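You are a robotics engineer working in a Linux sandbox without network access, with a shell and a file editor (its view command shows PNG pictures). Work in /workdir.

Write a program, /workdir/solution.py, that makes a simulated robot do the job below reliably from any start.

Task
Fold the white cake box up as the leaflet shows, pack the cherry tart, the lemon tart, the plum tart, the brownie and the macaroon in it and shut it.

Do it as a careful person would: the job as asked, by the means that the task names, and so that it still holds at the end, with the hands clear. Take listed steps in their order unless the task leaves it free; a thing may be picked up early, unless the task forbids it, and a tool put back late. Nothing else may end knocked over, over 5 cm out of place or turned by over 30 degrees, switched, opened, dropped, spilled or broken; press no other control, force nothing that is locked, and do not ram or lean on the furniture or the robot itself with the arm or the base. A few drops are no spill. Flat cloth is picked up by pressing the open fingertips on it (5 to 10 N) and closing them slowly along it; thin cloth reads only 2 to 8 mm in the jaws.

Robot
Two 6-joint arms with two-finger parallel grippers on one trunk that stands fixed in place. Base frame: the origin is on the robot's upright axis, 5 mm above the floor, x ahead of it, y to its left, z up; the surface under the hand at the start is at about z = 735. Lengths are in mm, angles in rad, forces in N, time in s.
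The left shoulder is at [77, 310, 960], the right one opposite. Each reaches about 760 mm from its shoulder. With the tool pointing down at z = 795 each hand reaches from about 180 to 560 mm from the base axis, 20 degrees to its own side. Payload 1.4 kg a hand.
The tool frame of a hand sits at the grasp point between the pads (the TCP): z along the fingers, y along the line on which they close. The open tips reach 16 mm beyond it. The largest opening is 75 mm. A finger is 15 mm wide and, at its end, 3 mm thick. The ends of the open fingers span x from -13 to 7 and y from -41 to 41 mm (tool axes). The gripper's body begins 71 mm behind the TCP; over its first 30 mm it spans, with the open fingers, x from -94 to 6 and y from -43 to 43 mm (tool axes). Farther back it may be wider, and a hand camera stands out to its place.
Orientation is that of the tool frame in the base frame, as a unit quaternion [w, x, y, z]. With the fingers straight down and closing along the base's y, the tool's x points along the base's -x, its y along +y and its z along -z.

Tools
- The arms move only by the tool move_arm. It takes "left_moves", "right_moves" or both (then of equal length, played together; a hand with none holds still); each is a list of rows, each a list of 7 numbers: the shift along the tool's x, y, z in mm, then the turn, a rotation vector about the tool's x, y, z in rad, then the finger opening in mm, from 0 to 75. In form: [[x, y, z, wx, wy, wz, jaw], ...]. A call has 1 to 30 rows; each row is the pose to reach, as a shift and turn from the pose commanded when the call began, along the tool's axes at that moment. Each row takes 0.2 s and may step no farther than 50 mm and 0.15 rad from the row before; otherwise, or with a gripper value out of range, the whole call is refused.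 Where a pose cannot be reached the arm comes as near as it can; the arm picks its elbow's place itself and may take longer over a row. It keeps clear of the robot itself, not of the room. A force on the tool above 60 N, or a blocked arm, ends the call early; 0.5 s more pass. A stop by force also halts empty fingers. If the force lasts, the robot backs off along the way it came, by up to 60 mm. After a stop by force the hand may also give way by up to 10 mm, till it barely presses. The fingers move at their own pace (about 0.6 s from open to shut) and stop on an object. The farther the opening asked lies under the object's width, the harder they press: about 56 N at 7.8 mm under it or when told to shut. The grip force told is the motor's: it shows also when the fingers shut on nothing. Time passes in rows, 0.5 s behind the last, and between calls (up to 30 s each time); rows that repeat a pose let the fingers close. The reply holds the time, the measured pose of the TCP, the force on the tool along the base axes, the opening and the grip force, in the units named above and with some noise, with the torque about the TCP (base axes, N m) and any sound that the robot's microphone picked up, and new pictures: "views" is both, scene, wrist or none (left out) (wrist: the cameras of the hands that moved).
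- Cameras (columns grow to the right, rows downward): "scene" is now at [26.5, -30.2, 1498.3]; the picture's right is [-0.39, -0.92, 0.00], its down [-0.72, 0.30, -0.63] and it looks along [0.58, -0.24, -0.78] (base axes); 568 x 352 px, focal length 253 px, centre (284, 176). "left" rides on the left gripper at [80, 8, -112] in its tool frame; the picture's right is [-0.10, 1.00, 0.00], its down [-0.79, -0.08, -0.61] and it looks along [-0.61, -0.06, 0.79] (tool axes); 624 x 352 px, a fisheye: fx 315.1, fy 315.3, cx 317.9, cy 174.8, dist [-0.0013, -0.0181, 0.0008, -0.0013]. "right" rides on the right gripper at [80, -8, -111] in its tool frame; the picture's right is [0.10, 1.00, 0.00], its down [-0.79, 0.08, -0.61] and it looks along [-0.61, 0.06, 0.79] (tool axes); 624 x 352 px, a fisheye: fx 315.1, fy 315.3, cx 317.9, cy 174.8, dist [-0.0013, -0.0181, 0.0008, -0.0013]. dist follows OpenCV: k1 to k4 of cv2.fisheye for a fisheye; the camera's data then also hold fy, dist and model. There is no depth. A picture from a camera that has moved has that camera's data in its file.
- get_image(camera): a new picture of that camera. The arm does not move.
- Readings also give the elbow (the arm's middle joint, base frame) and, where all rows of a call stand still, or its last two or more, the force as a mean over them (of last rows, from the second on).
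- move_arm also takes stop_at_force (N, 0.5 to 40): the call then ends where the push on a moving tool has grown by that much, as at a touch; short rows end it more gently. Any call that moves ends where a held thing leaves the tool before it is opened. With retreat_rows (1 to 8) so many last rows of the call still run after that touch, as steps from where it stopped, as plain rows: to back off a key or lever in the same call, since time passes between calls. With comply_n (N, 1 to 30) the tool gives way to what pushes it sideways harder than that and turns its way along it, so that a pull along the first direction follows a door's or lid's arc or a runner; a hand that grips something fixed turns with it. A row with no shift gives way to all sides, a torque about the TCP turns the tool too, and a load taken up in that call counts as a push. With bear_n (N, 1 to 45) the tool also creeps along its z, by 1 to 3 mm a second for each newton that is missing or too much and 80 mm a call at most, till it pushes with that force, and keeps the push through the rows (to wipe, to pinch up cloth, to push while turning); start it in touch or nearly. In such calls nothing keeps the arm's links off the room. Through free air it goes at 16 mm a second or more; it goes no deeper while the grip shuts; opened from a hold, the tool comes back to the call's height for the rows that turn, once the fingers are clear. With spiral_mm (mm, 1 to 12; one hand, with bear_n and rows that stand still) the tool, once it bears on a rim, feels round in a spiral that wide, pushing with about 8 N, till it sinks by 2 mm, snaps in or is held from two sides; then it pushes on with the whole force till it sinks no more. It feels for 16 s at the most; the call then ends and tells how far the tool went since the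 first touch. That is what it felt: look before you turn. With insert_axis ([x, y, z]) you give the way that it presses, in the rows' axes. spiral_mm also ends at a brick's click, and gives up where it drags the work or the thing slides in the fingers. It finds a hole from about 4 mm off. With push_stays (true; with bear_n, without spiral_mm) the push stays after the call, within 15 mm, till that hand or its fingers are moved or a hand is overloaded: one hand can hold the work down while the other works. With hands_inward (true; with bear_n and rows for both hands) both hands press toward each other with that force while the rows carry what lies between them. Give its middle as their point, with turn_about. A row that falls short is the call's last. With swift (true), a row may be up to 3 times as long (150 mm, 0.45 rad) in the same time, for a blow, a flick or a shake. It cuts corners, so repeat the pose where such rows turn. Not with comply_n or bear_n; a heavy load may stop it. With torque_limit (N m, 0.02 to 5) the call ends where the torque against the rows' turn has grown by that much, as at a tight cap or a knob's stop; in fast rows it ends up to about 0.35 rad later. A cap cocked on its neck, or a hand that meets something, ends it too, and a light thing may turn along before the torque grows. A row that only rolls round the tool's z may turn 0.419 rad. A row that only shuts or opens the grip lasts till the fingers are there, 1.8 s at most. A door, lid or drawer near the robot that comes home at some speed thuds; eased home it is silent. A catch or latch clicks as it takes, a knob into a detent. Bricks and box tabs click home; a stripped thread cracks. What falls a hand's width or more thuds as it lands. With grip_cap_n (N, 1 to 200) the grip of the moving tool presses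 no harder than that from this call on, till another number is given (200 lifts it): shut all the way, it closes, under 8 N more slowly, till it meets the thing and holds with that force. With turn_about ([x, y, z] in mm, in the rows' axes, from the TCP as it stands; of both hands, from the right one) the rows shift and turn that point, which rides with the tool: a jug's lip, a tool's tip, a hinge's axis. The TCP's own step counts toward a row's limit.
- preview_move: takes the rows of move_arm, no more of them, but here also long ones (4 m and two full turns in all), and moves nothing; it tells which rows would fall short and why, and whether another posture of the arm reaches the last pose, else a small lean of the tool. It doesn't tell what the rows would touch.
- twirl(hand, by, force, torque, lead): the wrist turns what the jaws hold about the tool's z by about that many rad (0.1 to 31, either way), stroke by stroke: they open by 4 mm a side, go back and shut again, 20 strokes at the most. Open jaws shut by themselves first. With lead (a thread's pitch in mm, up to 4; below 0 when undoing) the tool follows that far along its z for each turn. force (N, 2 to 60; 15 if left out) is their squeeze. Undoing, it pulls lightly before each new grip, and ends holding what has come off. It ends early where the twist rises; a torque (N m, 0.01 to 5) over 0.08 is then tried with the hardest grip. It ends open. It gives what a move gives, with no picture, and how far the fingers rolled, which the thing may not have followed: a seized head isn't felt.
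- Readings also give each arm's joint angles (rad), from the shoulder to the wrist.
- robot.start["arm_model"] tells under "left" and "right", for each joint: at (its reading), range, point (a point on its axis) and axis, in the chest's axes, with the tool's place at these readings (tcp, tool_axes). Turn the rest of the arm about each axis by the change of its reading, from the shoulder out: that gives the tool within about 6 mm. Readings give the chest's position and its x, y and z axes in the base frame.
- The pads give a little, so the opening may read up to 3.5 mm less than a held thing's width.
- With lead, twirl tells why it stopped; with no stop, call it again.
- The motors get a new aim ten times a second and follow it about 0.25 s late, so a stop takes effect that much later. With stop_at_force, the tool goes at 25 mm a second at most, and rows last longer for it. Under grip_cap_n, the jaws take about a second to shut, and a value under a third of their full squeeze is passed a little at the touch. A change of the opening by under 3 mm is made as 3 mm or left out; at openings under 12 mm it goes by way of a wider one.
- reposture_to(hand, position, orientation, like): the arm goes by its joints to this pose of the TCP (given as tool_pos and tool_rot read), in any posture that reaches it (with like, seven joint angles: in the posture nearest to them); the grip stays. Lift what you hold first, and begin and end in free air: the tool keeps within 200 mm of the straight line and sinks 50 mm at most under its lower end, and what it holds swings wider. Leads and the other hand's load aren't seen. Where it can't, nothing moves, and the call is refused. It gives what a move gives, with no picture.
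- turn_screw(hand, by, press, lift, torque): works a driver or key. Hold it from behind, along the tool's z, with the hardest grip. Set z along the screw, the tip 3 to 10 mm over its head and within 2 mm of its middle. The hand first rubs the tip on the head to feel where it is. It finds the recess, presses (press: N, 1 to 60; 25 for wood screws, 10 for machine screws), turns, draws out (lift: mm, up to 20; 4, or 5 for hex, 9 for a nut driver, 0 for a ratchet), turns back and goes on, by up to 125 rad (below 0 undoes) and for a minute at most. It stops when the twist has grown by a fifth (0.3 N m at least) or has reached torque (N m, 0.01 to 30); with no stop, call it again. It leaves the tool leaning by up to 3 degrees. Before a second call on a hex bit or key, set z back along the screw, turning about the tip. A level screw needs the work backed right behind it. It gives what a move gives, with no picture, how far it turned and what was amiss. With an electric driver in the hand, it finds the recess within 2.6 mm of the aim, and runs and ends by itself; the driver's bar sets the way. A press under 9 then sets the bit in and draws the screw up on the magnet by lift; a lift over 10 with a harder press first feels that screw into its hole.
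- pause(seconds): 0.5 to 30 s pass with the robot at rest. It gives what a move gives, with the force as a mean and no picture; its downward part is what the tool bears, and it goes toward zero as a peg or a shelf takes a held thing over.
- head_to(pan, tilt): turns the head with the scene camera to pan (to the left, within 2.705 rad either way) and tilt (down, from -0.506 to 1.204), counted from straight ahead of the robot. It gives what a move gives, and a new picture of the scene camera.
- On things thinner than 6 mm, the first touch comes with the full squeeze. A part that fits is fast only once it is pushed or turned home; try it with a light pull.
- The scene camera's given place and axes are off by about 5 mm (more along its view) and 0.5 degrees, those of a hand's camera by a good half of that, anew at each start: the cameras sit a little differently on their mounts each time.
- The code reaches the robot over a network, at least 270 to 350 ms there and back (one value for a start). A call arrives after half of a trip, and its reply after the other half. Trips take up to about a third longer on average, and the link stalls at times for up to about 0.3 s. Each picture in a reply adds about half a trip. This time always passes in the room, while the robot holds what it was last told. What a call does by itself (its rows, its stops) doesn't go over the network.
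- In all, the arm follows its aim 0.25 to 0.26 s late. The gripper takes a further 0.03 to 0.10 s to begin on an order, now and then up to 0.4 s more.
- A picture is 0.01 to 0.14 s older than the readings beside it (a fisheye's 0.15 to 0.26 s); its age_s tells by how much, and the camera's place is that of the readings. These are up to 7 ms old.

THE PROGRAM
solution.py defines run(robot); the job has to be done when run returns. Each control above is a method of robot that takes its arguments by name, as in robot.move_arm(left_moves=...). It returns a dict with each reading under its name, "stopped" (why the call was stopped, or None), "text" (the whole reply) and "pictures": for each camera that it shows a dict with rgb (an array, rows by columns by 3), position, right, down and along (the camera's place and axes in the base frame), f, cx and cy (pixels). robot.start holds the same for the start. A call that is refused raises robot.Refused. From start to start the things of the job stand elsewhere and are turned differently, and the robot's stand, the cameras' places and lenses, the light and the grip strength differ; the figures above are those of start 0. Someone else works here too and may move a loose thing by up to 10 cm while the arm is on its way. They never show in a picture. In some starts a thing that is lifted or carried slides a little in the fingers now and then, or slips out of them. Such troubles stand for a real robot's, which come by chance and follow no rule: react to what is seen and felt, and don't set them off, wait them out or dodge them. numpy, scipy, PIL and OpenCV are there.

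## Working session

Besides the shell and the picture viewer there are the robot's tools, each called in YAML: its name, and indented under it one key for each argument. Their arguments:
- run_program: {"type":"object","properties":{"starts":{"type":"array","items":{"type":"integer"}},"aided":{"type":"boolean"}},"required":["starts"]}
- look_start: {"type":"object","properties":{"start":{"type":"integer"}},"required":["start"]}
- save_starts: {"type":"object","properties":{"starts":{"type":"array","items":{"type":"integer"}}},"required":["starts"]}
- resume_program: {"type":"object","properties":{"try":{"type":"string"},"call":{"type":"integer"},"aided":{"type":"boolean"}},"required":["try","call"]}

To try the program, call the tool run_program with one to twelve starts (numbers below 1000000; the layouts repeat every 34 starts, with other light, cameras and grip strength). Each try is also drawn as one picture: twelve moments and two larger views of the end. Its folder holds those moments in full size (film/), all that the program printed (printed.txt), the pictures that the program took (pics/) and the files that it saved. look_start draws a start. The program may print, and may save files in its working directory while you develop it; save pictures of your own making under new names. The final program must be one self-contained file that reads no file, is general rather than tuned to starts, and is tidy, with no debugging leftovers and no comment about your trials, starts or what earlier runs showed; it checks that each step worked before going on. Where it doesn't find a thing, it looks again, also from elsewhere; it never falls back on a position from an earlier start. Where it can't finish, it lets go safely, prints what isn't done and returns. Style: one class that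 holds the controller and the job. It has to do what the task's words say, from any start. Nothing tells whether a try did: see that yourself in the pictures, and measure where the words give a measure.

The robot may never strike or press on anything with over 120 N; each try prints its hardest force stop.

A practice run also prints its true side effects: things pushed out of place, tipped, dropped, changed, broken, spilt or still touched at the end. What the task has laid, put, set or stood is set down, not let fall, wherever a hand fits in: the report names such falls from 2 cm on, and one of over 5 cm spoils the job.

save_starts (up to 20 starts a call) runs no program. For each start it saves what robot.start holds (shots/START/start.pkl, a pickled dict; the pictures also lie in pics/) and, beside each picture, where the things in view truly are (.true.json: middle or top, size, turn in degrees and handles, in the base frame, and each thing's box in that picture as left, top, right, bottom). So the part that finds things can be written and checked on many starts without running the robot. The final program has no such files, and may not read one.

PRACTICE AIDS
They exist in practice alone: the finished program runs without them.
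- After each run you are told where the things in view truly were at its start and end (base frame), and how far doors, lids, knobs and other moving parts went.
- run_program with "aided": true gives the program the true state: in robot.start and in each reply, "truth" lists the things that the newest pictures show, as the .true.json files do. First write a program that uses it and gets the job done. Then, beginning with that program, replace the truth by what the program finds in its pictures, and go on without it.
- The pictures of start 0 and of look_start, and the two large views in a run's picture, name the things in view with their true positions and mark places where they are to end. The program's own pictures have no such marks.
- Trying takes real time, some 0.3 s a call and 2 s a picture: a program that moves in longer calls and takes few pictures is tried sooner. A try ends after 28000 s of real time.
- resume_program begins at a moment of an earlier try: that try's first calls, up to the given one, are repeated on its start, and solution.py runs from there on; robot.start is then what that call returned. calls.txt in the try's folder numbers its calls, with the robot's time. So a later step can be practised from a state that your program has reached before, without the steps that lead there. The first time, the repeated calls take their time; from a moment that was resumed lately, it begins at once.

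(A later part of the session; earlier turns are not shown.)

resume_program:
  try: "178_start134"
  call: 126
  aided: true

```text
start 134: the program ran to its end; ended at 639 s after 17 calls; force stops 0; side effects: cake box is still touched; cake box front is still touched; cake box inner is still touched; picture: runs/179_start134/film.png
truly, at the start (base frame, mm): white cake box middle [437.0, -155.0, 745.0], turned -154.0 degrees; cherry tart middle [516.0, 118.0, 767.0], turned 8.0 degrees; white cake box inside top [438.0, -157.0, 747.0], turned -154.0 degrees; lemon tart middle [436.0, 108.0, 767.0], turned 45.0 degrees; plum tart middle [357.0, 98.0, 767.0], turned 82.0 degrees; brownie middle [470.0, 187.0, 768.0], turned 16.0 degrees; macaroon middle [381.0, 176.0, 768.0], turned 8.0 degrees; white cake box right front ear middle [284.0, -110.0, 745.0], turned to 0.0 degrees (shut 90.0, open 0.0); cooling board middle [431.0, 144.0, 750.0], turned 98.0 degrees; white cake box front wall middle [389.0, -59.0, 745.0], turned to -0.0 degrees (shut 90.0, open 0.0); white cake box wall top middle [379.0, -38.0, 745.0], turned to -0.0 degrees (shut 90.0, open 0.0); white cake box inner wall middle [368.0, -17.0, 745.0], turned to 0.0 degrees (shut 90.0, open 0.0); white cake box right side middle [332.0, -208.0, 745.0], turned to 0.0 degrees (shut 90.0, open 0.0); white cake box left front ear middle [493.0, -6.0, 745.0], turned to 0.0 degrees (shut 90.0, open 0.0); white cake box right back ear middle [380.0, -303.0, 745.0], turned to 0.0 degrees (shut 90.0, open 0.0); white cake box left side middle [542.0, -103.0, 745.0], turned to 0.0 degrees (shut 90.0, open 0.0)
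truly, at the end (base frame, mm): white cake box middle [410.0, -171.0, 745.0], turned -164.0 degrees; cherry tart middle [516.0, 118.0, 767.0], turned 8.0 degrees; white cake box inside top [410.0, -172.0, 747.0], turned -164.0 degrees; lemon tart middle [436.0, 108.0, 767.0], turned 45.0 degrees; plum tart middle [357.0, 98.0, 767.0], turned 82.0 degrees; brownie middle [470.0, 187.0, 768.0], turned 16.0 degrees; macaroon middle [381.0, 176.0, 768.0], turned 8.0 degrees; white cake box left front ear middle [455.0, -73.0, 766.0], turned to 92.8 degrees (shut 90.0, open 0.0); white cake box right front ear middle [319.0, -111.0, 766.0], turned to 92.8 degrees (shut 90.0, open 0.0); white cake box front wall middle [386.0, -88.0, 766.0], turned to 90.8 degrees (shut 90.0, open 0.0); white cake box inner wall middle [391.0, -103.0, 767.0], turned to 56.0 degrees (shut 90.0, open 0.0); white cake box wall top middle [387.0, -91.0, 786.0], turned to 97.8 degrees (shut 90.0, open 0.0); white cake box right side middle [317.0, -197.0, 766.0], turned to 90.7 degrees (shut 90.0, open 0.0); white cake box left side middle [502.0, -145.0, 766.0], turned to 90.7 degrees (shut 90.0, open 0.0); white cake box right back ear middle [362.0, -270.0, 765.0], turned to 90.0 degrees (shut 90.0, open 0.0); white cake box left back ear middle [502.0, -231.0, 765.0], turned to 90.6 degrees (shut 90.0, open 0.0)
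truly, parts that move: white cake box right front ear turns from 90 (shut) to 0 (open) degrees: 0 at the start, -20.2 to 150.5 on the way, 92.8 at the end; white cake box front wall turns from 90 (shut) to 0 (open) degrees: -0 at the start, -0.1 to 91 on the way, 90.8 at the end; white cake box wall top turns from 90 (shut) to 0 (open) degrees: -0 at the start, -0 to 129.1 on the way, 97.8 at the end; white cake box inner wall turns from 90 (shut) to 0 (open) degrees: 0 at the start, -1.1 to 56 on the way, 56 at the end; white cake box right side turns from 90 (shut) to 0 (open) degrees: 0 at the start, 0 to 145.3 on the way, 90.7 at the end; white cake box left front ear turns from 90 (shut) to 0 (open) degrees: 0 at the start, -19.4 to 144.4 on the way, 92.8 at the end; white cake box right back ear turns from 90 (shut) to 0 (open) degrees: 0 at the start, -20.5 to 172 on the way, 90 at the end; white cake box left side turns from 90 (shut) to 0 (open) degrees: 0 at the start, 0 to 145.1 on the way, 90.7 at the end
```

```bash
cd /workdir/dev; ./nt.sh 179_134 | paste - - | cut -c1-200
```

```text
127 jaw 60 [0.45, -0.17, 0.0]	127 [[-34, 27], [13, -13]] -40 F [0. 5. 32.] w 59.8 g 0.1 [91, 90, 4, 96, 96, 89, 89] [409.0, -174.0, 745.0] 0 tab -37.4/39.1
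128 jaw 58 [0.08, -0.07, -0.25]	128 [[-35, 24], [13, -13]] -38 F [-1. 8. 30.] w 58.1 g 0.1 [91, 93, 7, 96, 96, 90, 90] [409.0, -174.0, 745.0] 0 tab -38.2/34.2
129 jaw 56 [0.15, -0.31, 0.05]	129 [[-33, 20], [13, -13]] -35 F [-3. 9. 32.] w 54.6 g 0.1 [91, 96, 13, 95, 95, 90, 90] [409.0, -174.0, 745.0] 0 tab -39.9/27.5
130 jaw 54 [-0.01, -0.22, 0.13]	130 [[-35, 19], [13, -12]] -33 F [-3. 8. 31.] w 54.6 g 0.0 [91, 98, 14, 95, 95, 91, 91] [409.0, -174.0, 745.0] 0 tab -40.7/25.4
131 jaw 52 [-0.07, -0.2, 0.06]	131 [[-34, 16], [12, -12]] -31 F [-2. 8. 30.] w 51.3 g 0.0 [91, 99, 21, 94, 94, 91, 91] [409.0, -173.0, 745.0] 0 tab -43.3/20.2
132 jaw 49 [0.04, -0.23, 0.09]	132 [[-32, 13], [12, -12]] -30 F [-2. 9. 29.] w 48.2 g 0.0 [91, 99, 28, 94, 94, 91, 91] [409.0, -173.0, 745.0] 0 tab -46.2/16.0
133 jaw 47 [-0.05, -0.15, 0.18]	133 [[-33, 12], [11, -11]] -28 F [-4. 8. 31.] w 48.2 g 0.0 [91, 99, 29, 94, 94, 91, 91] [409.0, -173.0, 745.0] 0 tab -46.7/15.3
134 jaw 44 [0.03, -0.2, 0.07]	134 [[-30, 10], [11, -11]] -27 F [-3. 9. 31.] w 44.2 g 0.8 [91, 99, 36, 94, 94, 91, 91] [409.0, -172.0, 745.0] 0 tab -50.4/11.5
135 jaw 42 [0.09, -0.18, 0.1]	135 [[-28, 7], [11, -12]] -25 F [-2. 7. 29.] w 41.1 g 0.4 [91, 99, 42, 93, 93, 91, 91] [409.0, -172.0, 745.0] 0 tab -53.5/8.7
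136 jaw 39 [0.08, -0.23, 0.13]	136 [[-26, 5], [11, -11]] -24 F [-2. 7. 30.] w 38.3 g 0.9 [91, 99, 48, 93, 93, 91, 91] [409.0, -171.0, 745.0] 0 tab -56.7/6.5
137 jaw 36 [0.05, -0.15, 0.07]	137 [[-24, 3], [11, -11]] -22 F [-1. 8. 30.] w 35.4 g 1.3 [91, 99, 53, 93, 93, 91, 91] [409.0, -171.0, 745.0] 0 tab -60.2/4.5
138 jaw 34 [-0.04, -0.17, 0.12]	138 [[-24, 2], [9, -11]] -22 F [-2. 8. 31.] w 33.2 g 5.0 [91, 98, 56, 93, 93, 91, 91] [409.0, -171.0, 745.0] 0 tab -61.2/4.0
139 jaw 31 [-0.05, -0.11, 0.15]	139 [[-24, 0], [7, -12]] -21 F [-1. 6. 30.] w 30.8 g 2.3 [91, 98, 56, 93, 93, 91, 91] [409.0, -171.0, 745.0] 0 tab -61.2/4.1
140 jaw 28 [0.02, -0.09, 0.07]	140 [[-25, -2], [4, -12]] -19 F [-3. 7. 31.] w 28.2 g 2.5 [91, 98, 56, 93, 93, 91, 91] [409.0, -171.0, 745.0] 0 tab -61.1/4.1
141 jaw 26 [-0.11, -0.04, 0.09]	141 [[-26, -2], [1, -11]] -19 F [-2. 7. 28.] w 26.0 g 3.8 [91, 98, 56, 93, 93, 91, 91] [409.0, -171.0, 745.0] 0 tab -61.2/4.0
142 jaw 23 [-0.36, -0.21, 0.19]	142 [[-25, -3], [2, -12]] -18 F [-2. 9. 32.] w 25.5 g 15.7 [91, 98, 56, 93, 93, 91, 91] [409.0, -171.0, 745.0] 0 tab -61.2/4.0
143 jaw 23 [-0.33, -0.1, 0.13]	143 [[-26, -2], [1, -10]] -18 F [-1. 7. 28.] w 25.5 g 15.2 [91, 98, 56, 93, 93, 91, 91] [410.0, -171.0, 745.0] 0 tab -61.2/4.0
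143 END t 638 cpu 1	
```

```bash
cd /workdir/dev; cat > e_r1.py <<'E'
def exp(s):
    roller=Stance('left',1,45,0)
    _, level, roll = s.roll_ways(roller); held=s.goal['right']
    for k,cut in enumerate((None,-2,None,-2,None,-2,None,-2,None,-2)):
        r=roll[:cut]; s.say('cut',cut,r[-1].jaw)
        try: s.move(left=r,speed=45,hold=3,grip=40,views='scene')
        except Trouble: s.move(left=r[-1:],right=[held],speed=45,hold=3,views='scene')
        rep(s,'left','front',*WATCH)
        undo = [way._replace(push=way.push / 5) for way in r[-1:] * 3 + r[::-2]]
        s.move(left=undo + level[-2:], speed=45, hold=3,views='scene'); rep(s,'left','front',*WATCH)
E
./mk.sh dev/e_r1.py runs/178_start134 126; cat > /tmp/t.py <<'E'
from logs import *
for run in runs('1[67]*_start*'):
    if 'ROLL' not in open(f'../runs/{run}/notes.txt').read(): continue
    L=load(run); w=[(r['left_gripper_width'],round(r['left_grasp_force'])) for _,r,e in L if e and e.get('tag','').endswith('roll_down') and e['args'].get('grip_cap_n')==40]
    print(run[:3]+run[9:],*w,end=' | ')
E
python3 - < /tmp/t.py
```

```text
164108 (23.0, 15) | 164122 (39.6, 31) (40.3, 34) (40.0, 35) (39.2, 32) (40.3, 34) (38.5, 34) (39.6, 33) (40.3, 35) (40.0, 35) | 16450 (21.1, 44) (20.0, 38) | 165122 (39.2, 34) (40.0, 32) (40.0, 36) (33.7, 39) (22.9, 9) (38.9, 40) (39.2, 40) (40.0, 32) | 167105 (24.0, 10) (23.3, 9) | 167108 (24.2, 16) | 167121 (25.2, 15) | 167122 (22.9, 3) (22.6, 0) (38.5, 37) (38.9, 39) (38.9, 35) (30.7, 31) (21.8, 4) (21.5, 0) (38.1, 36) (37.7, 41) (36.6, 29) | 167124 (25.3, 19) | 167125 (23.8, 5) | 167126 (25.1, 25) | 167127 (40.3, 36) (40.0, 35) (39.6, 32) (40.4, 35) (40.0, 33) (39.4, 36) | 167128 (23.8, 6) | 167129 (23.9, 5) | 167130 (39.4, 35) (39.8, 32) (39.8, 32) (35.1, 28) (23.8, 3) (21.4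, 4) | 16726 (24.8, 16) | 168105 (24.0, 6) | 168121 (23.1, 3) | 168122 (25.2, 25) | 168130 (22.6, 2) | 168131 (25.4, 20) | 168132 (21.9, 48) (21.6, 46) | 168133 (34.0, 2) (22.8, 11) | 168134 (44.2, 34) (39.2, 32) (38.5, 35) (38.5, 31) (38.5, 36) (38.5, 35) (38.9, 33) (38.9, 37) (40.7, 31) | 168135 (24.1, 12) (39.3, 35) (40.3, 33) (39.9, 33) (39.9, 33) (39.9, 33) (39.6, 34) | 168136 (24.2, 7) | 168137 (25.5, 18) | 168138 (24.5, 10) | 169130 (23.4, 0) | 169134 (26.2, 3) (25.1, 14) | 169135 (24.8, 16) | 169138 (23.2, 0) | 169139 (26.4, 5) (25.3, 14) | 169140 (25.2, 19) | 169141 (25.5, 16) | 169142 (25.1, 26) | 169143 (26.2, 4) (25.1, 14) | 169144 (22.3, 49) (21.6, 45) (23.4, 3) | 169145 (23.9, 7) | 169146 (25.3, 17) | 175147 (25.2, 22) | 175148 (25.2, 17) | 175149 (25.4, 16) | 175150 (36.4, 1) | 175151 (25.6, 15) | 175152 (24.8, 20) | 175153 (24.5, 18) | 175154 (25.3, 17) (23.2, 3) (23.1, 2) (22.5, 0) (22.4, 0) | 175155 (23.9, 12) | 175156 (25.4, 15) | 175157 (25.0, 20) | 175158 (25.4, 23) | 178133 (25.0, 19) | 178134 (26.4, 2) | 178136 (25.2, 14) | 178139 (29.0, 3) | 178143 (25.4, 19) | 178152 (25.1, 24) | 178154 (25.5, 19) | 178160 (24.9, 10) | 178161 (24.4, 17) | 
```

resume_program:
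  try: "178_start134"
  call: 126
  aided: true

```text
start 134: the program ran to its end; ended at 715 s after 20 calls; force stops 0; side effects: cake box is still touched; cake box front is still touched; picture: runs/180_start134/film.png
truly, at the start (base frame, mm): white cake box middle [437.0, -155.0, 745.0], turned -154.0 degrees; cherry tart middle [516.0, 118.0, 767.0], turned 8.0 degrees; white cake box inside top [438.0, -157.0, 747.0], turned -154.0 degrees; lemon tart middle [436.0, 108.0, 767.0], turned 45.0 degrees; plum tart middle [357.0, 98.0, 767.0], turned 82.0 degrees; brownie middle [470.0, 187.0, 768.0], turned 16.0 degrees; macaroon middle [381.0, 176.0, 768.0], turned 8.0 degrees; white cake box right front ear middle [284.0, -110.0, 745.0], turned to 0.0 degrees (shut 90.0, open 0.0); cooling board middle [431.0, 144.0, 750.0], turned 98.0 degrees; white cake box front wall middle [389.0, -59.0, 745.0], turned to -0.0 degrees (shut 90.0, open 0.0); white cake box wall top middle [379.0, -38.0, 745.0], turned to -0.0 degrees (shut 90.0, open 0.0); white cake box inner wall middle [368.0, -17.0, 745.0], turned to 0.0 degrees (shut 90.0, open 0.0); white cake box right side middle [332.0, -208.0, 745.0], turned to 0.0 degrees (shut 90.0, open 0.0); white cake box left front ear middle [493.0, -6.0, 745.0], turned to 0.0 degrees (shut 90.0, open 0.0); white cake box right back ear middle [380.0, -303.0, 745.0], turned to 0.0 degrees (shut 90.0, open 0.0); white cake box left side middle [542.0, -103.0, 745.0], turned to 0.0 degrees (shut 90.0, open 0.0)
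truly, at the end (base frame, mm): white cake box middle [410.0, -173.0, 745.0], turned -165.0 degrees; cherry tart middle [516.0, 118.0, 767.0], turned 8.0 degrees; lemon tart middle [436.0, 108.0, 767.0], turned 45.0 degrees; plum tart middle [357.0, 98.0, 767.0], turned 82.0 degrees; brownie middle [470.0, 187.0, 768.0], turned 16.0 degrees; macaroon middle [381.0, 176.0, 768.0], turned 8.0 degrees; white cake box wall top middle [389.0, -93.0, 787.0], turned to 71.3 degrees (shut 90.0, open 0.0); white cake box front wall middle [388.0, -89.0, 766.0], turned to 91.2 degrees (shut 90.0, open 0.0); white cake box inner wall middle [395.0, -115.0, 784.0], turned to 31.2 degrees (shut 90.0, open 0.0); white cake box right side middle [317.0, -197.0, 766.0], turned to 91.4 degrees (shut 90.0, open 0.0); white cake box left side middle [503.0, -148.0, 766.0], turned to 91.4 degrees (shut 90.0, open 0.0); white cake box right back ear middle [361.0, -272.0, 765.0], turned to 90.0 degrees (shut 90.0, open 0.0); white cake box left back ear middle [501.0, -235.0, 765.0], turned to 90.6 degrees (shut 90.0, open 0.0); white cake box back wall middle [437.0, -277.0, 745.0], turned to 0.0 degrees (shut 90.0, open 0.0); cooling board middle [431.0, 144.0, 750.0], turned 98.0 degrees; white cake box lid middle [463.0, -375.0, 745.0], turned to -0.0 degrees (shut 90.0, open 0.0)
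truly, parts that move: white cake box right front ear turns from 90 (shut) to 0 (open) degrees: 0 at the start, 0 to 0 on the way, 0 at the end; white cake box front wall turns from 90 (shut) to 0 (open) degrees: -0 at the start, -0 to 91.6 on the way, 91.2 at the end; white cake box wall top turns from 90 (shut) to 0 (open) degrees: -0 at the start, -0 to 98.4 on the way, 71.3 at the end; white cake box inner wall turns from 90 (shut) to 0 (open) degrees: 0 at the start, 0 to 56.4 on the way, 31.2 at the end; white cake box right side turns from 90 (shut) to 0 (open) degrees: 0 at the start, 0 to 91.9 on the way, 91.4 at the end; white cake box left front ear turns from 90 (shut) to 0 (open) degrees: 0 at the start, 0 to 0 on the way, 0 at the end; white cake box right back ear turns from 90 (shut) to 0 (open) degrees: 0 at the start, 0 to 90 on the way, 90 at the end; white cake box left side turns from 90 (shut) to 0 (open) degrees: 0 at the start, 0 to 91.8 on the way, 91.4 at the end
```

```bash
cd /workdir/dev; ./nt.sh 180_134 | cut -c1-150
```

```text
126 cut None 23.0
127 [[-26, -3], [0, -12]] -18 F [1. 5. 31.] w 25.5 g 16.1 [91, 98, 55, '-', '-', 91, 91] [409.0, -172.0, 745.0] 0 tab -61.1/4.1
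128 [[-49, 39], [-4, -4]] -43 F [-1. 6. 18.] w 59.4 g 0.1 [92, 71, 29, '-', '-', 90, 90] [409.0, -172.0, 745.0] 0 tab -38.0/36.2
128 cut -2 28.333333333333332
129 [[-29, -1], [0, -12]] -21 F [1. 4. 30.] w 29.0 g 0.1 [91, 98, 51, '-', '-', 92, 92] [409.0, -172.0, 745.0] 0 tab -58.0/5.7
130 [[-49, 39], [-4, -3]] -43 F [1. 5. 19.] w 59.4 g 0.1 [92, 71, 30, '-', '-', 91, 91] [410.0, -172.0, 745.0] 0 tab -38.2/35.2
130 cut None 23.0
131 [[-27, -3], [-1, -12]] -18 F [-2. 9. 30.] w 25.3 g 16.4 [91, 98, 56, '-', '-', 92, 92] [410.0, -172.0, 745.0] 0 tab -61.3/4.0
132 [[-50, 39], [-5, -4]] -43 F [-2. 7. 20.] w 59.4 g 0.0 [92, 71, 30, '-', '-', 91, 91] [410.0, -172.0, 745.0] 0 tab -38.3/35.0
132 cut -2 28.333333333333332
133 [[-28, -2], [0, -12]] -21 F [-1. 6. 30.] w 27.1 g 0.1 [91, 98, 54, '-', '-', 92, 92] [410.0, -173.0, 745.0] 0 tab -60.0/4.6
134 [[-50, 38], [-5, -4]] -43 F [-3. 7. 19.] w 59.4 g 0.0 [92, 71, 31, '-', '-', 91, 91] [410.0, -173.0, 745.0] 0 tab -38.4/34.7
134 cut None 23.0
135 [[-27, -3], [-1, -12]] -18 F [-2. 7. 31.] w 25.3 g 17.8 [91, 98, 56, '-', '-', 92, 92] [410.0, -173.0, 745.0] 0 tab -61.4/4.0
136 [[-50, 39], [-5, -3]] -43 F [-1. 7. 18.] w 59.8 g 0.1 [92, 71, 31, '-', '-', 91, 91] [410.0, -173.0, 745.0] 0 tab -38.4/34.7
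136 cut -2 28.333333333333332
137 [[-28, -1], [0, -12]] -21 F [-2. 8. 30.] w 27.1 g 0.2 [91, 98, 54, '-', '-', 92, 92] [410.0, -173.0, 745.0] 0 tab -60.0/4.6
138 [[-50, 40], [-5, -4]] -44 F [-1. 5. 18.] w 60.3 g 0.0 [91, 71, 31, '-', '-', 91, 91] [410.0, -173.0, 745.0] 0 tab -38.5/34.7
138 cut None 23.0
139 [[-27, -3], [-1, -12]] -19 F [-1. 7. 31.] w 25.3 g 18.9 [91, 98, 56, '-', '-', 92, 92] [410.0, -173.0, 745.0] 0 tab -61.2/4.1
140 [[-51, 40], [-5, -4]] -43 F [-1. 6. 17.] w 60.5 g 0.0 [91, 71, 31, '-', '-', 91, 91] [410.0, -173.0, 745.0] 0 tab -38.6/34.8
140 cut -2 28.333333333333332
141 [[-30, -1], [0, -12]] -21 F [-2. 7. 31.] w 28.8 g 0.1 [91, 98, 51, '-', '-', 92, 92] [410.0, -173.0, 745.0] 0 tab -58.2/5.7
142 [[-50, 39], [-5, -4]] -44 F [-0. 6. 19.] w 60.1 g 0.2 [91, 71, 31, '-', '-', 91, 91] [410.0, -173.0, 745.0] 0 tab -38.6/34.8
142 cut None 23.0
143 [[-27, -3], [-1, -12]] -18 F [1. 5. 31.] w 25.3 g 15.4 [91, 98, 56, '-', '-', 92, 92] [410.0, -173.0, 745.0] 0 tab -61.4/4.0
144 [[-51, 39], [-5, -4]] -43 F [0. 5. 20.] w 60.3 g 0.0 [91, 71, 31, '-', '-', 91, 91] [410.0, -173.0, 745.0] 0 tab -38.6/34.9
144 cut -2 28.333333333333332
145 [[-28, -1], [0, -12]] -21 F [1. 4. 31.] w 27.3 g 0.0 [91, 98, 53, '-', '-', 92, 92] [410.0, -173.0, 745.0] 0 tab -59.9/4.7
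146 [[-51, 40], [-5, -3]] -43 F [0. 6. 18.] w 60.3 g 0.1 [91, 71, 31, '-', '-', 92, 91] [410.0, -173.0, 745.0] 0 tab -38.6/34.9
146 END t 715 cpu 1
```

```bash
cd /workdir/dev; cat > /tmp/e.py <<'E'
from ed import sub
sub('p4_fold.py',"(26, 39), (22, 31), (17, 23)], 3)","(26, 39), (21, 29.5)], 3)")
sub('p4_fold.py',"< roll[-1].jaw + 6:","< roll[-1].jaw + 3.5:")
E
python3 - < /tmp/e.py; cat p6_pack.py
```

```text
    # ------------------------------------------------------------------ finding the pastries

    def learn_white(self, view):
        """Notes the colour in which a camera shows the empty floor of the box."""
        floor = apply(self.box(), self.skin['floor'])[None, :, :2]
        rgb, shown = self.from_above(view, floor, self.x[2] + CARD)
        if shown.mean() > .3:
            self.white.setdefault(view[0], np.median(rgb[shown], 0))

    @staticmethod
    def mottling(brightness):
        """From 0 where a close picture is as smooth as the board to 1 where it is as mottled as the macaroon."""
        grain = np.abs(cv2.GaussianBlur(brightness, (0, 0), 1.3) - cv2.GaussianBlur(brightness, (0, 0), 2.6))
        grain = cv2.medianBlur(np.clip(4000 * grain, 0, 255).astype(np.uint8), 15)
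        return np.interp(cv2.erode(grain, cv2.getStructuringElement(cv2.MORPH_ELLIPSE, (15, 15))), (28, 45), (0, 1))

    def looks(self, view, kind, light):
        """For each pixel its colour, and how much that is like a pastry's: from -1 to 1, and 0 where it is hidden."""
        name, picture, _, mask = view
        red, green, blue = np.log((cv2.GaussianBlur(picture['rgb'].astype(np.float32), (0, 0), .7) + 8) / (self.white[name] + 8)).T
        colour = np.array([red - green, green - blue, (red + green + blue) / 3]).T - light
        odds = {each: (1 + (((colour - mean) / spread) ** 2).sum(2) / 12) ** -7.5 / np.prod(spread)
                for each, (mean, spread) in COLOURS.items()}
        own = odds[kind] + sum(odds[each] for each in IN_GLARE.get(kind, ())) / 2
        if kind == 'plum tart' and name != 'scene':
            own = own + odds['glaze']
        if kind == 'macaroon' and name != 'scene':
            own = own + self.mottling(colour[..., 2]) * (odds['board'] + odds['crust'])
        likeness = (2 * own / (sum(odds.values()) + .02) - 1) * (1 - mask)
        return np.dstack([colour, np.pad(likeness[1:-1, 1:-1], 1)]).astype(np.float32)

    def spot(self, view, kind, places, expected=None, light=(0, 0, 0)):
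        """How well a pastry shows at the best of the places (x, y, z, yaw), and that place made exact.

        A hand's picture tells the distance badly where it looks flatly, so there an expected place counts too.
        """
        looks, camera = self.looks(view, kind, light), self.camera(*view[:2])

        def pixels(points):
            return project(view[1], apply(inverse(camera), points))

        def merits(spots, near):
            face = PASTRIES[kind].face @ about(UP, near[3]).T
            rim = face[ConvexHull(pixels(near[:3] + face), qhull_options='QJ').vertices]
            rim, middle = finer([*rim, rim[0]], 32 // len(rim) or 1)[1:], (rim.max(0) + rim.min(0)) / 2
            rings = np.array([sample(looks, pixels(spots[:, None] + middle + scale * (rim - middle)))
                              for scale in (.35, .7, .86, .95, 1.05, 1.14, 1.3, 1.6)])
            patch = (rings[:4, ..., 3] - rings[4:, ..., 3]).mean((0, 2)) / 2
            edge = np.linalg.norm((rings[3] - rings[4]) * [2, 2, 1, 0], axis=2)
            return patch * (.6 + .8 * (edge / (edge + .5)).mean(1))

        likeness = sample(cv2.blur(looks[..., 3], (5, 5)), pixels(places[None, :, :3] + PASTRIES[kind].face.mean(0)))[0]
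        places = places[np.argsort(-likeness)[:1500]]
        best = places[merits(places[:, :3], np.median(places[:30], 0)).argmax()]
        sight = unit(best[:3] + 15 * UP - camera[:3, 3]) * (view[0] != 'scene')
        level, shifts = best[2], np.array(list(product((0, -1, 1, -2, 2), repeat=3))) @ [[1, 0, 0], [0, 1, 0], 3 * sight]
        doubt = sight * [1, 1, 0] * np.interp(-sight[2], (.35, .6), (1 / 45, 0))
        for size in (3, 1.5, 1.5, .7):
            spots, trials = best[:3] + size * shifts, []
            for turn in range(-4, 5) if kind == 'brownie' else [0]:
                near = best + [0, 0, 0, 3.5 * size * turn]
                merit = merits(spots, near) - ((spots[:, 2] - level) / 30) ** 2
                weighed = merit if expected is None else merit - ((spots - expected[:3]) @ doubt) ** 2
                trials.append((weighed.max(), merit[weighed.argmax()], np.r_[spots[weighed.argmax()], near[3]]))
            _, merit, best = max(trials, key=lambda trial: trial[0])
        return merit, best

    def seek(self, view, kind, places, expected=None):
        """As spot, but a pastry that shows badly is also looked for as it would be in the sun."""
        found = [self.spot(view, kind, places, expected)]
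        if found[0][0] < .22:
            found.append(self.spot(view, kind, places, expected, SUNLIGHT))
        return max(found, key=lambda each: each[0])

    def contents(self):
        """Points all over the pastries that are in the box."""
        return apply(self.box(), np.vstack([np.zeros((0, 3)), *self.packed.values()]))

    @staticmethod
    def pastry_points(kind, place):
        return apply(pose(about(UP, place[3]), place[:3]), filled(PASTRIES[kind].body))

    def in_box(self, places):
        return np.all(np.abs((places[..., :2] - self.x[:2]) @ self.box()[:2, :2]) < PANELS['floor'][3][1], -1)

    def stowed(self, kind, place):
        """Whether a pastry lies where the lid's wings and flap will pass it. At the last try anywhere in the box has to do."""
        points = apply(inverse(self.box()), self.pastry_points(kind, place))
        return inside(UNDER_LID, points).all() or self.failures == TRIES - 1 and self.in_box(place)

    def note_pastry(self, kind, place):
        self.loose.pop(kind, None)
        if self.stowed(kind, place):
            self.packed[kind] = apply(inverse(self.box()), self.pastry_points(kind, place))
        else:
            self.loose[kind] = place

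    def open_places(self):
        """Places on the table, on the board and in the box where no pastry is known to lie."""
        level = self.x[2] + np.where(self.in_box(GRID), CARD, BOARD * self.board)
        places = np.dstack([GRID, level, 0 * level])[::2, ::2][self.table[::2, ::2] > 0]
        taken = np.vstack([self.contents(), *(self.pastry_points(*item) for item in self.loose.items())])
        return places[cdist(places[:, :2], taken[::3, :2]).min(1, initial=99) > 12]

    def find_pastries(self, view):
        """Looks all over the table for the pastries that are not yet known to be in the box."""
        self.loose = {}
        for kind in PASTRIES:
            if kind not in self.packed:
                merit, place = self.seek(view, kind, self.open_places())
                if merit > .17:
                    self.note_pastry(kind, place)

    def search(self, kind):
        """Looks for a pastry with a hand's camera, on the board and then in the box, where the head's word will not do."""
        doubted = self.loose.pop(kind, None)
        for hand, middle in zip(HANDS, (np.r_[GRID[self.board].mean(0), self.x[2]], self.x[:3])):
            with suppress(Trouble):
                self.call_up(hand)
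                reply = self.travel(hand, self.vantage(hand, middle, 260), 75., hold=2, views='wrist')
                places = self.open_places()
                merit, place = self.seek(self.views(reply['pictures'])[0], kind, places[cdist(places[:, :3], [middle])[:, 0] < 220])
                if merit > .4:
                    return self.note_pastry(kind, place)
        if doubted is not None:
            self.note_pastry(kind, doubted)

    def find_near(self, hand, reply, kind, place):
        """Finds a pastry exactly in a hand's picture, close to where it should be."""
        places = np.array([[dx, dy, 0, 0] for dx, dy in product(range(-36, 37, 4), repeat=2)]) + place
        merit, found = self.seek(self.views({hand: reply['pictures'][hand]})[0], kind, places, place)
        if merit < .19 or np.linalg.norm(found[:2] - place[:2]) > 25:
            raise Trouble(f'the {kind} is not where it was')
        self.note_pastry(kind, found)

    # ------------------------------------------------------------------ packing

    @staticmethod
    def gripping(grasp, height, jaw):
        R = about(UP, grasp.heading) @ about([0, 1, 0], -grasp.pitch) @ np.diag([-1., 1, -1])
        point = np.add(grasp[:3], [*polar(-grasp.short, grasp.heading), grasp.waist + grasp.pitch / 12 + height])
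        return Way(pose(R, point) @ pose(p=5 * UP - TIP), float(jaw))

    def carrying(self, start, end, jaw):
        """Waypoints that take a held pastry up from one grasp and across to above another."""
        return [self.gripping(Grasp(*grasp)._replace(z=self.x[2] + CARRY), 0, jaw) for grasp in np.linspace(start, end, 7)]

    @staticmethod
    def grasps(hand, place, step, manner):
        """Grasps at a place (x, y, z, yaw), a step apart in heading; those that point away from the shoulder first."""
        out = place[:3] - SHOULDER[hand]
        natural = np.degrees(np.arctan2(out[1], out[0]))
        turns = np.arange(-180, 180, step) + (place[3] - natural) % step
        return [Grasp(*place[:3], natural + turn, *manner) for turn in sorted(turns, key=abs) if abs(turn) < 110]

    def grasp_room(self, hand, grasp, jaw, points, table):
        """The room for a hand at a pastry. Little has to do, and at a pinch the hand may graze what lies about."""
        ways = [self.gripping(grasp, height, jaw) for height in (0, 25, 55)]
        least = min(apply(ways[0].pose, np.vstack(BODY))[:, 2].min() - table, *(self.ease(hand, way) for way in ways))
        for way in ways:
            if least > -5:
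                least = min(least, self.clearance(hand, way, points, PARKED[OTHER[hand]]))
        return 1 + (3.5 if least > 0 else .2) * least

    def berth(self, hand, kind):
        """The next free place in the box: the corners, from the one farthest from the hand's shoulder, then the middle."""
        berths = apply(self.box(), np.insert(np.multiply(BERTHS, (.9 if kind == 'brownie' else 1., 1)), 2, CARD, 1))
        berths[:4] = berths[np.argsort(-np.linalg.norm(berths[:4] - SHOULDER[hand], axis=1))]
        return berths[cdist(berths[:, :2], self.contents()[:, :2]).min(1, initial=27).argmax()]

    def pack_stances(self, kind, hands=HANDS, shift=np.zeros(3)):
        """The hand, its grasp of a pastry where that lies, and its grasp where it sets it down in the box.

        The shift tells how far from where the head saw them the things round the pastry lie for the hand.
        A hand that leans far sees the pastry badly, so that counts as too little room if moving the box could spare it.
        """
        if kind not in self.loose or self.stowed(kind, self.loose[kind]):
            return AMPLE, None
        place, width, chosen, upright = self.loose[kind], PASTRIES[kind].width, {}, []
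        board = np.insert(GRID[self.board & (np.linalg.norm(GRID + shift[:2] - place[:2], axis=2) > 60)][::5], 2, self.x[2] + BOARD, 1)
        points = np.vstack([self.scenery['standing'], self.box_points(), self.contents(), board,
                            *(self.pastry_points(*item) for item in self.loose.items() if item[0] != kind)])
        points = points[points[:, 2] > self.x[2] + 6]

        def room(option):
            hand, (pitch, short) = option
            manner = pitch, short, PASTRIES[kind].waist
            least, start = self.roomiest(self.grasps(hand, place, 90 if kind == 'brownie' else 15, manner),
                                         lambda grasp: self.grasp_room(hand, grasp, width + 24, points + shift, self.x[2] + shift[2]))
            if least < 0:
                return least

            def end_room(end):
                own = self.grasp_room(hand, end, width + 12, points, self.x[2])
                return own if own < 0 else min(own, 3.5 * self.room(hand, self.carrying(start, end, width), points))

            own, end = self.roomiest(self.grasps(hand, np.r_[self.berth(hand, kind), 0], 15, (min(pitch, 48), *manner[1:])), end_room)
            chosen[option] = (hand, start, end)
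            upright.append(pitch < 50 and least > 3 * ENOUGH)
            return min(least, own, ENOUGH - 1 if pitch > 50 and any(upright) else own)

        hands = sorted(hands, key=lambda hand: np.linalg.norm(place[:3] - SHOULDER[hand]))
        least, option = self.roomiest([*product(hands, product((25, 35, 15, 44, 5), [0])),
                                       *product(hands, [(52, 0), (59, 0), (59, 6), (59, 11)])], room)
        return least, chosen.get(option)

    def set_jaws(self, hand, jaw, rows, grip=2.5):
        """Moves the jaws with a light grip while the arm stands still."""
        way = self.goal[hand] = self.goal[hand]._replace(jaw=float(jaw))
        if self.call('move_arm', grip_cap_n=grip, **{hand + '_moves': [[0.] * 6 + [way.jaw]] * rows})['stopped']:
            self.note_halt()
            self.move(**{hand: [way]})

    def holds(self, hand, force=.4):
        """Whether a pastry keeps the jaws from shutting, or presses back on them."""
        return self.reading[hand + '_gripper_width'] > 18 and (not self.goal[hand].jaw or self.reading[hand + '_grasp_force'] > force)

    def close_on(self, hand, kind, way):
        """Brings the open jaws exactly to a waypoint round a pastry, and shuts them till they just hold it.

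        Jaws that shut in one go overshoot, so they close on a brittle pastry step by step. As they make
        no small moves, each step goes by way of a wider opening.
        """
        aim = way.pose
        for _ in range(3):
            self.move(**{hand: [way._replace(pose=aim)]}, speed=80, hold=1)
            error = gap(self.tool(hand), way.pose)[:3]
            if np.linalg.norm(error) < 1.6:
                break
            aim = pose(p=np.clip(.8 * error, -4, 4)) @ aim
            if self.solve(hand, aim) is None:
                break
        if PASTRIES[kind].brittle:
            for jaw in PASTRIES[kind].width - np.arange(-.5, 9, .4):
                self.set_jaws(hand, jaw + 4.5, 2)
                self.set_jaws(hand, jaw, 4)
                if self.holds(hand, 1.5):
                    break
        else:
            self.set_jaws(hand, 0, 10, 1 + .3 * self.failures)
        if not self.holds(hand):
            raise Trouble(f'the jaws did not close on the {kind}')

    def take(self, kind):
        """Looks at a pastry with one hand, from ever closer, and grips it. Returns the hand and the grasps, as pack_stances does."""
        hands, seen = HANDS, self.loose[kind][:3].copy()
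        for looks in range(6):
            room, choice = self.pack_stances(kind, hands, self.loose[kind][:3] - seen)
            if room < 0 or choice is None:
                raise Trouble(f'no hand gets at the {kind}')
            hand, start, _ = choice
            at = partial(self.gripping, start, jaw=PASTRIES[kind].width + 24)
            hands, above = [hand], at(max(30 if looks else 50, start.pitch))
            off = np.linalg.norm(gap(self.goal[hand].pose, above.pose) * [1, 1, 1, 40, 40, 40])
            if looks > 1 and off < 6 * looks:
                self.move(**{hand: [above]}, speed=80)
                self.close_on(hand, kind, at(0))
                return choice
            self.calibrate(hand)
            self.park(OTHER[hand])
            reply = self.move(**{hand: [above] if off < 45 else self.route(hand, above.pose, above.jaw)}, hold=2, views='wrist')
            self.find_near(hand, reply, kind, np.r_[self.loose[kind][:2], seen[2], self.loose[kind][3]])
        raise Trouble(f'the {kind} keeps moving')

    def set_down(self, hand, kind, grasp):
        at, jaw = partial(self.gripping, grasp), self.goal[hand].jaw
        self.move(**{hand: [self.carrying(grasp, grasp, jaw)[0], at(10, jaw), at(-2, jaw)._replace(speed=25)]}, speed=80, hold=1)
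        jaw = PASTRIES[kind].width + 12
        return self.move(**{hand: [at(0, jaw)] * 6 + [at(40, jaw), at(52, 70)]}, speed=80, hold=2, views='wrist')

    def pack(self, kind, _):
        """Takes a pastry from wherever it lies now and sets it down in the box."""
        self.park(*HANDS)
        reply = self.call('get_image', camera='scene')
        self.see(reply)
        self.find_pastries(self.views(reply['pictures'])[0])
        if kind not in self.packed and (kind not in self.loose or self.failures > 1):
            self.search(kind)
        if kind in self.loose:
            hand, start, end = self.take(kind)
            berth, across = apply(inverse(self.box()), end[:3]), self.carrying(start, end, self.goal[hand].jaw)
            reply = self.move(**{hand: across}, speed=110, hold=2, views='both')
            if not self.holds(hand):
                raise Trouble(f'the {kind} slipped out of the jaws')
            try:
                self.see(reply)
                if np.linalg.norm(apply(self.box(), berth) - end[:3]) > 25:
                    raise Trouble('the box has moved')
            except Trouble:
                self.move(**{hand: across[::-1]}, speed=110)
                self.set_down(hand, kind, start)
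                raise
            end = Grasp(*apply(self.box(), berth), *end[3:])
            self.find_near(hand, self.set_down(hand, kind, end), kind, np.array(end[:4]))
        if kind not in self.packed:
            raise Trouble(f'the {kind} is not seen well inside the box')
```

```bash
cd /workdir/dev; grep -n "^HANDLES" -B1 -A3 p0_head.py; grep -n "^PRISES" -A2 p0_head.py; cat > /tmp/e.py <<'E'
from ed import sub
sub('p4_fold.py','''by tipping the box if a wall stands to take it by, else by an ear."""
        self.stubborn |= name != 'top'
        if self.angle(HANDLES[name][0]) > 70:
''','''by tipping the box or, where that will not do for a side, by an ear."""
        self.stubborn |= name != 'top'
        if not name.startswith('side') or self.angle(HANDLES[name][0]) > 70 and not self.failures % 2:
''')
E
python3 - < /tmp/e.py; cat > e_se.py <<'E'
def exp(s):
    s.survey()
    s.find_pastries(s.views(s.call('get_image',camera='scene')['pictures'])[0])
    for kind in PASTRIES:
        had=s.loose.pop(kind,None); s.search(kind); t=s.truth[kind]
        s.say(kind,'head',None if had is None else (had[:2]-t['centre'][:2]).round(),'hand',(s.loose[kind][:2]-t['centre'][:2]).round() if kind in s.loose else None)
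E
./mk.sh dev/e_se.py
```

```text
298-# For the flaps that can be bent by tipping the box, the walls by which to take it.
299:HANDLES = {'sideR': ['sideL'], 'sideL': ['sideR'], 'wingR': ['sideL'], 'wingL': ['sideR'], 'top': ['sideR', 'sideL']}
300-
301-# Angles and spreads of the creases that the locked front wall holds.
302-LOCKED = {'front': (89, 1), 'top': (88, 1), 'inner': (91, 1), 'sideR': (88.5, 1), 'sideL': (88.5, 1), 'fearR': (90, 1), 'fearL': (90, 1)}
293:PRISES = [(22, 9, 30, 0), (26.5, 11, 30, 0), (26.5, 13, 37, 3.5), (19, 15, 37, 0), (23, 17, 37, 3.5)]
294-
295-# For each kind of flap the angle to bend it to, the angle at which it should rest afterwards, and the least that will do.
```

run_program:
  starts: [168,150,161]
  aided: true

```text
start 168: the program ran to its end; ended at 70 s after 16 calls; force stops 0; side effects: none; picture: runs/181_start168/film.png
truly, at the start (base frame, mm): white cake box middle [437.0, -155.0, 745.0], turned -154.0 degrees; cherry tart middle [516.0, 118.0, 767.0], turned 8.0 degrees; white cake box inside top [438.0, -157.0, 747.0], turned -154.0 degrees; lemon tart middle [436.0, 108.0, 767.0], turned 45.0 degrees; plum tart middle [357.0, 98.0, 767.0], turned 82.0 degrees; brownie middle [470.0, 187.0, 768.0], turned 16.0 degrees; macaroon middle [381.0, 176.0, 768.0], turned 8.0 degrees; white cake box right front ear middle [284.0, -110.0, 745.0], turned to 0.0 degrees (shut 90.0, open 0.0); white cake box front wall middle [389.0, -59.0, 745.0], turned to -0.0 degrees (shut 90.0, open 0.0); white cake box wall top middle [379.0, -38.0, 745.0], turned to -0.0 degrees (shut 90.0, open 0.0); white cake box right side middle [332.0, -208.0, 745.0], turned to 0.0 degrees (shut 90.0, open 0.0);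 white cake box inner wall middle [368.0, -17.0, 745.0], turned to 0.0 degrees (shut 90.0, open 0.0); cooling board middle [431.0, 144.0, 750.0], turned 98.0 degrees; white cake box right back ear middle [380.0, -303.0, 745.0], turned to 0.0 degrees (shut 90.0, open 0.0); white cake box left front ear middle [493.0, -6.0, 745.0], turned to 0.0 degrees (shut 90.0, open 0.0); white cake box back wall middle [485.0, -252.0, 745.0], turned to -0.0 degrees (shut 90.0, open 0.0)
truly, at the end (base frame, mm): white cake box middle [437.0, -155.0, 745.0], turned -154.0 degrees; cherry tart middle [516.0, 118.0, 767.0], turned 8.0 degrees; white cake box inside top [438.0, -157.0, 747.0], turned -154.0 degrees; lemon tart middle [436.0, 108.0, 767.0], turned 45.0 degrees; plum tart middle [357.0, 98.0, 767.0], turned 82.0 degrees; brownie middle [470.0, 187.0, 768.0], turned 16.0 degrees; macaroon middle [381.0, 176.0, 768.0], turned 8.0 degrees; cooling board middle [431.0, 144.0, 750.0], turned 98.0 degrees; white cake box inner wall middle [368.0, -17.0, 745.0], turned to 0.0 degrees (shut 90.0, open 0.0); white cake box left front ear middle [493.0, -6.0, 745.0], turned to 0.0 degrees (shut 90.0, open 0.0); white cake box wall top middle [379.0, -38.0, 745.0], turned to -0.0 degrees (shut 90.0, open 0.0); white cake box front wall middle [389.0, -59.0, 745.0], turned to -0.0 degrees (shut 90.0, open 0.0); white cake box right front ear middle [284.0, -110.0, 745.0], turned to 0.0 degrees (shut 90.0, open 0.0); white cake box left side middle [542.0, -103.0, 745.0], turned to 0.0 degrees (shut 90.0, open 0.0); white cake box right lid wing middle [435.0, -393.0, 745.0], turned to 0.0 degrees (shut 90.0, open 0.0); white cake box right back ear middle [380.0, -303.0, 745.0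], turned to 0.0 degrees (shut 90.0, open 0.0)
truly, parts that move: white cake box right front ear turns from 90 (shut) to 0 (open) degrees: 0 at the start, 0 to 0 on the way, 0 at the end; white cake box front wall turns from 90 (shut) to 0 (open) degrees: -0 at the start, -0 to -0 on the way, -0 at the end; white cake box wall top turns from 90 (shut) to 0 (open) degrees: -0 at the start, -0 to -0 on the way, -0 at the end; white cake box right side turns from 90 (shut) to 0 (open) degrees: 0 at the start, 0 to 0 on the way, 0 at the end; white cake box inner wall turns from 90 (shut) to 0 (open) degrees: 0 at the start, 0 to 0 on the way, 0 at the end; white cake box right back ear turns from 90 (shut) to 0 (open) degrees: 0 at the start, 0 to 0 on the way, 0 at the end; white cake box left front ear turns from 90 (shut) to 0 (open) degrees: 0 at the start, 0 to 0 on the way, 0 at the end; white cake box back wall turns from 90 (shut) to 0 (open) degrees: -0 at the start, -0 to -0 on the way, -0 at the end

start 150: the program ran to its end; ended at 65 s after 16 calls; force stops 0; side effects: none; picture: runs/181_start150/film.png
truly, at the start (base frame, mm): white cake box middle [394.0, -280.0, 737.0], turned 165.0 degrees; cherry tart middle [428.0, 33.0, 758.0], turned -72.0 degrees; white cake box inside top [394.0, -282.0, 739.0], turned 165.0 degrees; lemon tart middle [405.0, 109.0, 758.0], turned -35.0 degrees; plum tart middle [381.0, 186.0, 758.0], turned 2.0 degrees; brownie middle [489.0, 89.0, 759.0], turned -64.0 degrees; macaroon middle [462.0, 175.0, 760.0], turned -72.0 degrees; white cake box right front ear middle [309.0, -145.0, 737.0], turned to -0.0 degrees (shut 90.0, open 0.0); white cake box right side middle [281.0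, -250.0, 737.0], turned to -0.0 degrees (shut 90.0, open 0.0); white cake box front wall middle [422.0, -177.0, 737.0], turned to -0.1 degrees (shut 90.0, open 0.0); white cake box wall top middle [428.0, -154.0, 737.0], turned to 0.0 degrees (shut 90.0, open 0.0); white cake box inner wall middle [434.0, -131.0, 737.0], turned to 0.0 degrees (shut 90.0, open 0.0); white cake box right back ear middle [254.0, -353.0, 737.0], turned to 0.0 degrees (shut 90.0, open 0.0); white cake box back wall middle [366.0, -384.0, 737.0], turned to -0.0 degrees (shut 90.0, open 0.0); white cake box left front ear middle [535.0, -206.0, 737.0], turned to -0.0 degrees (shut 90.0, open 0.0); white cake box left side middle [507.0, -311.0, 737.0], turned to -0.0 degrees (shut 90.0, open 0.0)
truly, at the end (base frame, mm): white cake box middle [394.0, -280.0, 737.0], turned 165.0 degrees; cherry tart middle [428.0, 33.0, 758.0], turned -72.0 degrees; white cake box inside top [394.0, -282.0, 739.0], turned 165.0 degrees; lemon tart middle [405.0, 109.0, 758.0], turned -35.0 degrees; plum tart middle [381.0, 186.0, 758.0], turned 2.0 degrees; brownie middle [489.0, 89.0, 759.0], turned -64.0 degrees; macaroon middle [462.0, 175.0, 760.0], turned -72.0 degrees; cooling board middle [440.0, 121.0, 741.0], turned 18.0 degrees; white cake box right lid wing middle [235.0, -457.0, 737.0], turned to 0.0 degrees (shut 90.0, open 0.0); white cake box lid middle [340.0, -483.0, 737.0], turned to 0.0 degrees (shut 90.0, open 0.0); white cake box lid flap middle [315.0, -577.0, 737.0], turned to 0.1 degrees (shut 90.0, open 0.0); white cake box right back ear middle [254.0, -353.0, 737.0], turned to 0.0 degrees (shut 90.0, open 0.0); white cake box back wall middle [366.0, -384.0, 737.0], turned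 to -0.0 degrees (shut 90.0, open 0.0); white cake box inner wall middle [434.0, -131.0, 737.0], turned to 0.0 degrees (shut 90.0, open 0.0); white cake box left lid wing middle [443.0, -513.0, 737.0], turned to 0.0 degrees (shut 90.0, open 0.0); white cake box wall top middle [428.0, -154.0, 737.0], turned to 0.0 degrees (shut 90.0, open 0.0)
truly, parts that move: white cake box right front ear turns from 90 (shut) to 0 (open) degrees: -0 at the start, -0 to -0 on the way, -0 at the end; white cake box right side turns from 90 (shut) to 0 (open) degrees: -0 at the start, -0 to -0 on the way, -0 at the end; white cake box front wall turns from 90 (shut) to 0 (open) degrees: -0.1 at the start, -0.1 to -0.1 on the way, -0.1 at the end; white cake box wall top turns from 90 (shut) to 0 (open) degrees: 0 at the start, 0 to 0 on the way, 0 at the end; white cake box inner wall turns from 90 (shut) to 0 (open) degrees: 0 at the start, 0 to 0 on the way, 0 at the end; white cake box right back ear turns from 90 (shut) to 0 (open) degrees: 0 at the start, 0 to 0 on the way, 0 at the end; white cake box back wall turns from 90 (shut) to 0 (open) degrees: -0 at the start, -0 to -0 on the way, -0 at the end; white cake box left front ear turns from 90 (shut) to 0 (open) degrees: -0 at the start, -0 to -0 on the way, -0 at the end

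start 161: the program ran to its end; ended at 58 s after 13 calls; force stops 0; side effects: none; picture: runs/181_start161/film.png
truly, at the start (base frame, mm): white cake box middle [487.0, -136.0, 745.0], turned 157.0 degrees; cherry tart middle [609.0, 199.0, 767.0], turned 9.0 degrees; white cake box inside top [486.0, -137.0, 747.0], turned 157.0 degrees; lemon tart middle [530.0, 187.0, 767.0], turned 46.0 degrees; plum tart middle [451.0, 175.0, 767.0], turned 83.0 degrees; brownie middle [563.0, 267.0, 768.0], turned 17.0 degrees; macaroon middle [474.0, 254.0, 768.0], turned 9.0 degrees; white cake box right side middle [379.0, -90.0, 745.0], turned to 0.0 degrees (shut 90.0, open 0.0); white cake box right back ear middle [338.0, -189.0, 745.0], turned to 0.0 degrees (shut 90.0, open 0.0); white cake box right front ear middle [421.0, 10.0, 745.0], turned to 0.0 degrees (shut 90.0, open 0.0); white cake box right lid wing middle [306.0, -290.0, 745.0], turned to 0.0 degrees (shut 90.0, open 0.0); white cake box back wall middle [446.0, -235.0, 745.0], turned to -0.0 degrees (shut 90.0, open 0.0); white cake box front wall middle [528.0, -37.0, 745.0], turned to -0.0 degrees (shut 90.0, open 0.0); white cake box wall top middle [538.0, -15.0, 745.0], turned to -0.0 degrees (shut 90.0, open 0.0); white cake box inner wall middle [547.0, 7.0, 745.0], turned to 0.0 degrees (shut 90.0, open 0.0); white cake box lid middle [407.0, -329.0, 745.0], turned to 0.0 degrees (shut 90.0, open 0.0)
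truly, at the end (base frame, mm): white cake box middle [487.0, -136.0, 745.0], turned 157.0 degrees; cherry tart middle [609.0, 199.0, 767.0], turned 9.0 degrees; white cake box inside top [486.0, -137.0, 747.0], turned 157.0 degrees; lemon tart middle [530.0, 187.0, 767.0], turned 46.0 degrees; plum tart middle [451.0, 175.0, 767.0], turned 83.0 degrees; brownie middle [563.0, 267.0, 768.0], turned 17.0 degrees; macaroon middle [474.0, 254.0, 768.0], turned 9.0 degrees; cooling board middle [524.0, 224.0, 750.0], turned 99.0 degrees; white cake box right front ear middle [421.0, 10.0, 745.0], turned to 0.0 degrees (shut 90.0, open 0.0); white cake box inner wall middle [547.0, 7.0, 745.0], turned to 0.0 degrees (shut 90.0, open 0.0); white cake box wall top middle [538.0, -15.0, 745.0], turned to -0.0 degrees (shut 90.0, open 0.0); white cake box lid flap middle [369.0, -419.0, 745.0], turned to 0.0 degrees (shut 90.0, open 0.0); white cake box front wall middle [528.0, -37.0, 745.0], turned to -0.0 degrees (shut 90.0, open 0.0); white cake box right lid wing middle [306.0, -290.0, 745.0], turned to 0.0 degrees (shut 90.0, open 0.0); white cake box lid middle [407.0, -329.0, 745.0], turned to 0.0 degrees (shut 90.0, open 0.0); white cake box right side middle [379.0, -90.0, 745.0], turned to 0.0 degrees (shut 90.0, open 0.0)
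truly, parts that move: white cake box right side turns from 90 (shut) to 0 (open) degrees: 0 at the start, 0 to 0 on the way, 0 at the end; white cake box right back ear turns from 90 (shut) to 0 (open) degrees: 0 at the start, 0 to 0 on the way, 0 at the end; white cake box right front ear turns from 90 (shut) to 0 (open) degrees: 0 at the start, 0 to 0 on the way, 0 at the end; white cake box right lid wing turns from 90 (shut) to 0 (open) degrees: 0 at the start, 0 to 0 on the way, 0 at the end; white cake box back wall turns from 90 (shut) to 0 (open) degrees: -0 at the start, -0 to -0 on the way, -0 at the end; white cake box front wall turns from 90 (shut) to 0 (open) degrees: -0 at the start, -0 to -0 on the way, -0 at the end; white cake box wall top turns from 90 (shut) to 0 (open) degrees: -0 at the start, -0 to -0 on the way, -0 at the end; white cake box inner wall turns from 90 (shut) to 0 (open) degrees: 0 at the start, 0 to 0 on the way, 0 at the end
```

```bash
cd /workdir/dev; for n in 168 150 161; do ./nt.sh 181_$n | grep -v " see " | cut -c1-150; done
```

```text
 3 tips right True [3.4 -2.5 -4.1]
 4 tips right True [3.5 -2.8 -4.2]
 6 tips left True [-3.6 -2.7 3. ]
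 7 tips left True [-3.9 -2.6 3.2]
 9 cherry tart head None hand [6. 5.]
 10 lemon tart head None hand [4. 5.]
 11 plum tart head [4. -2.] hand [8. 4.]
 14 brownie head None hand None
 16 macaroon head None hand [7. 3.]
 16 END t 70 cpu 11
 3 tips right True [1.8 -0.9 -5.9]
 4 tips right True [1.9 -0.7 -5.8]
 6 tips left False [0. -0. -0.]
 7 tips left True [-3.9 -2.5 0.8]
 9 cherry tart at [383. 182.] err [-45. 149. 5. 0.] tilt 0
 9 cherry tart head None hand [-45. 149.]
 10 lemon tart head None hand [-1. -0.]
 13 plum tart head None hand None
 15 brownie head None hand [4. -7.]
 16 macaroon head None hand [1. -4.]
 16 END t 64 cpu 10
 3 tips right True [4.1 0.1 -3.5]
 4 tips right True [4.1 0.2 -3.4]
 6 tips left False [-0. -0. 0.]
 7 tips left True [-1.4 2.2 1.2]
 9 cherry tart head None hand [-7. 3.]
 10 lemon tart head None hand [-10. 4.]
 11 plum tart head None hand [-8. 3.]
 12 brownie head [-138. -115.] hand [-8. 3.]
 13 macaroon head None hand [-8. 3.]
 13 END t 57 cpu 9
```

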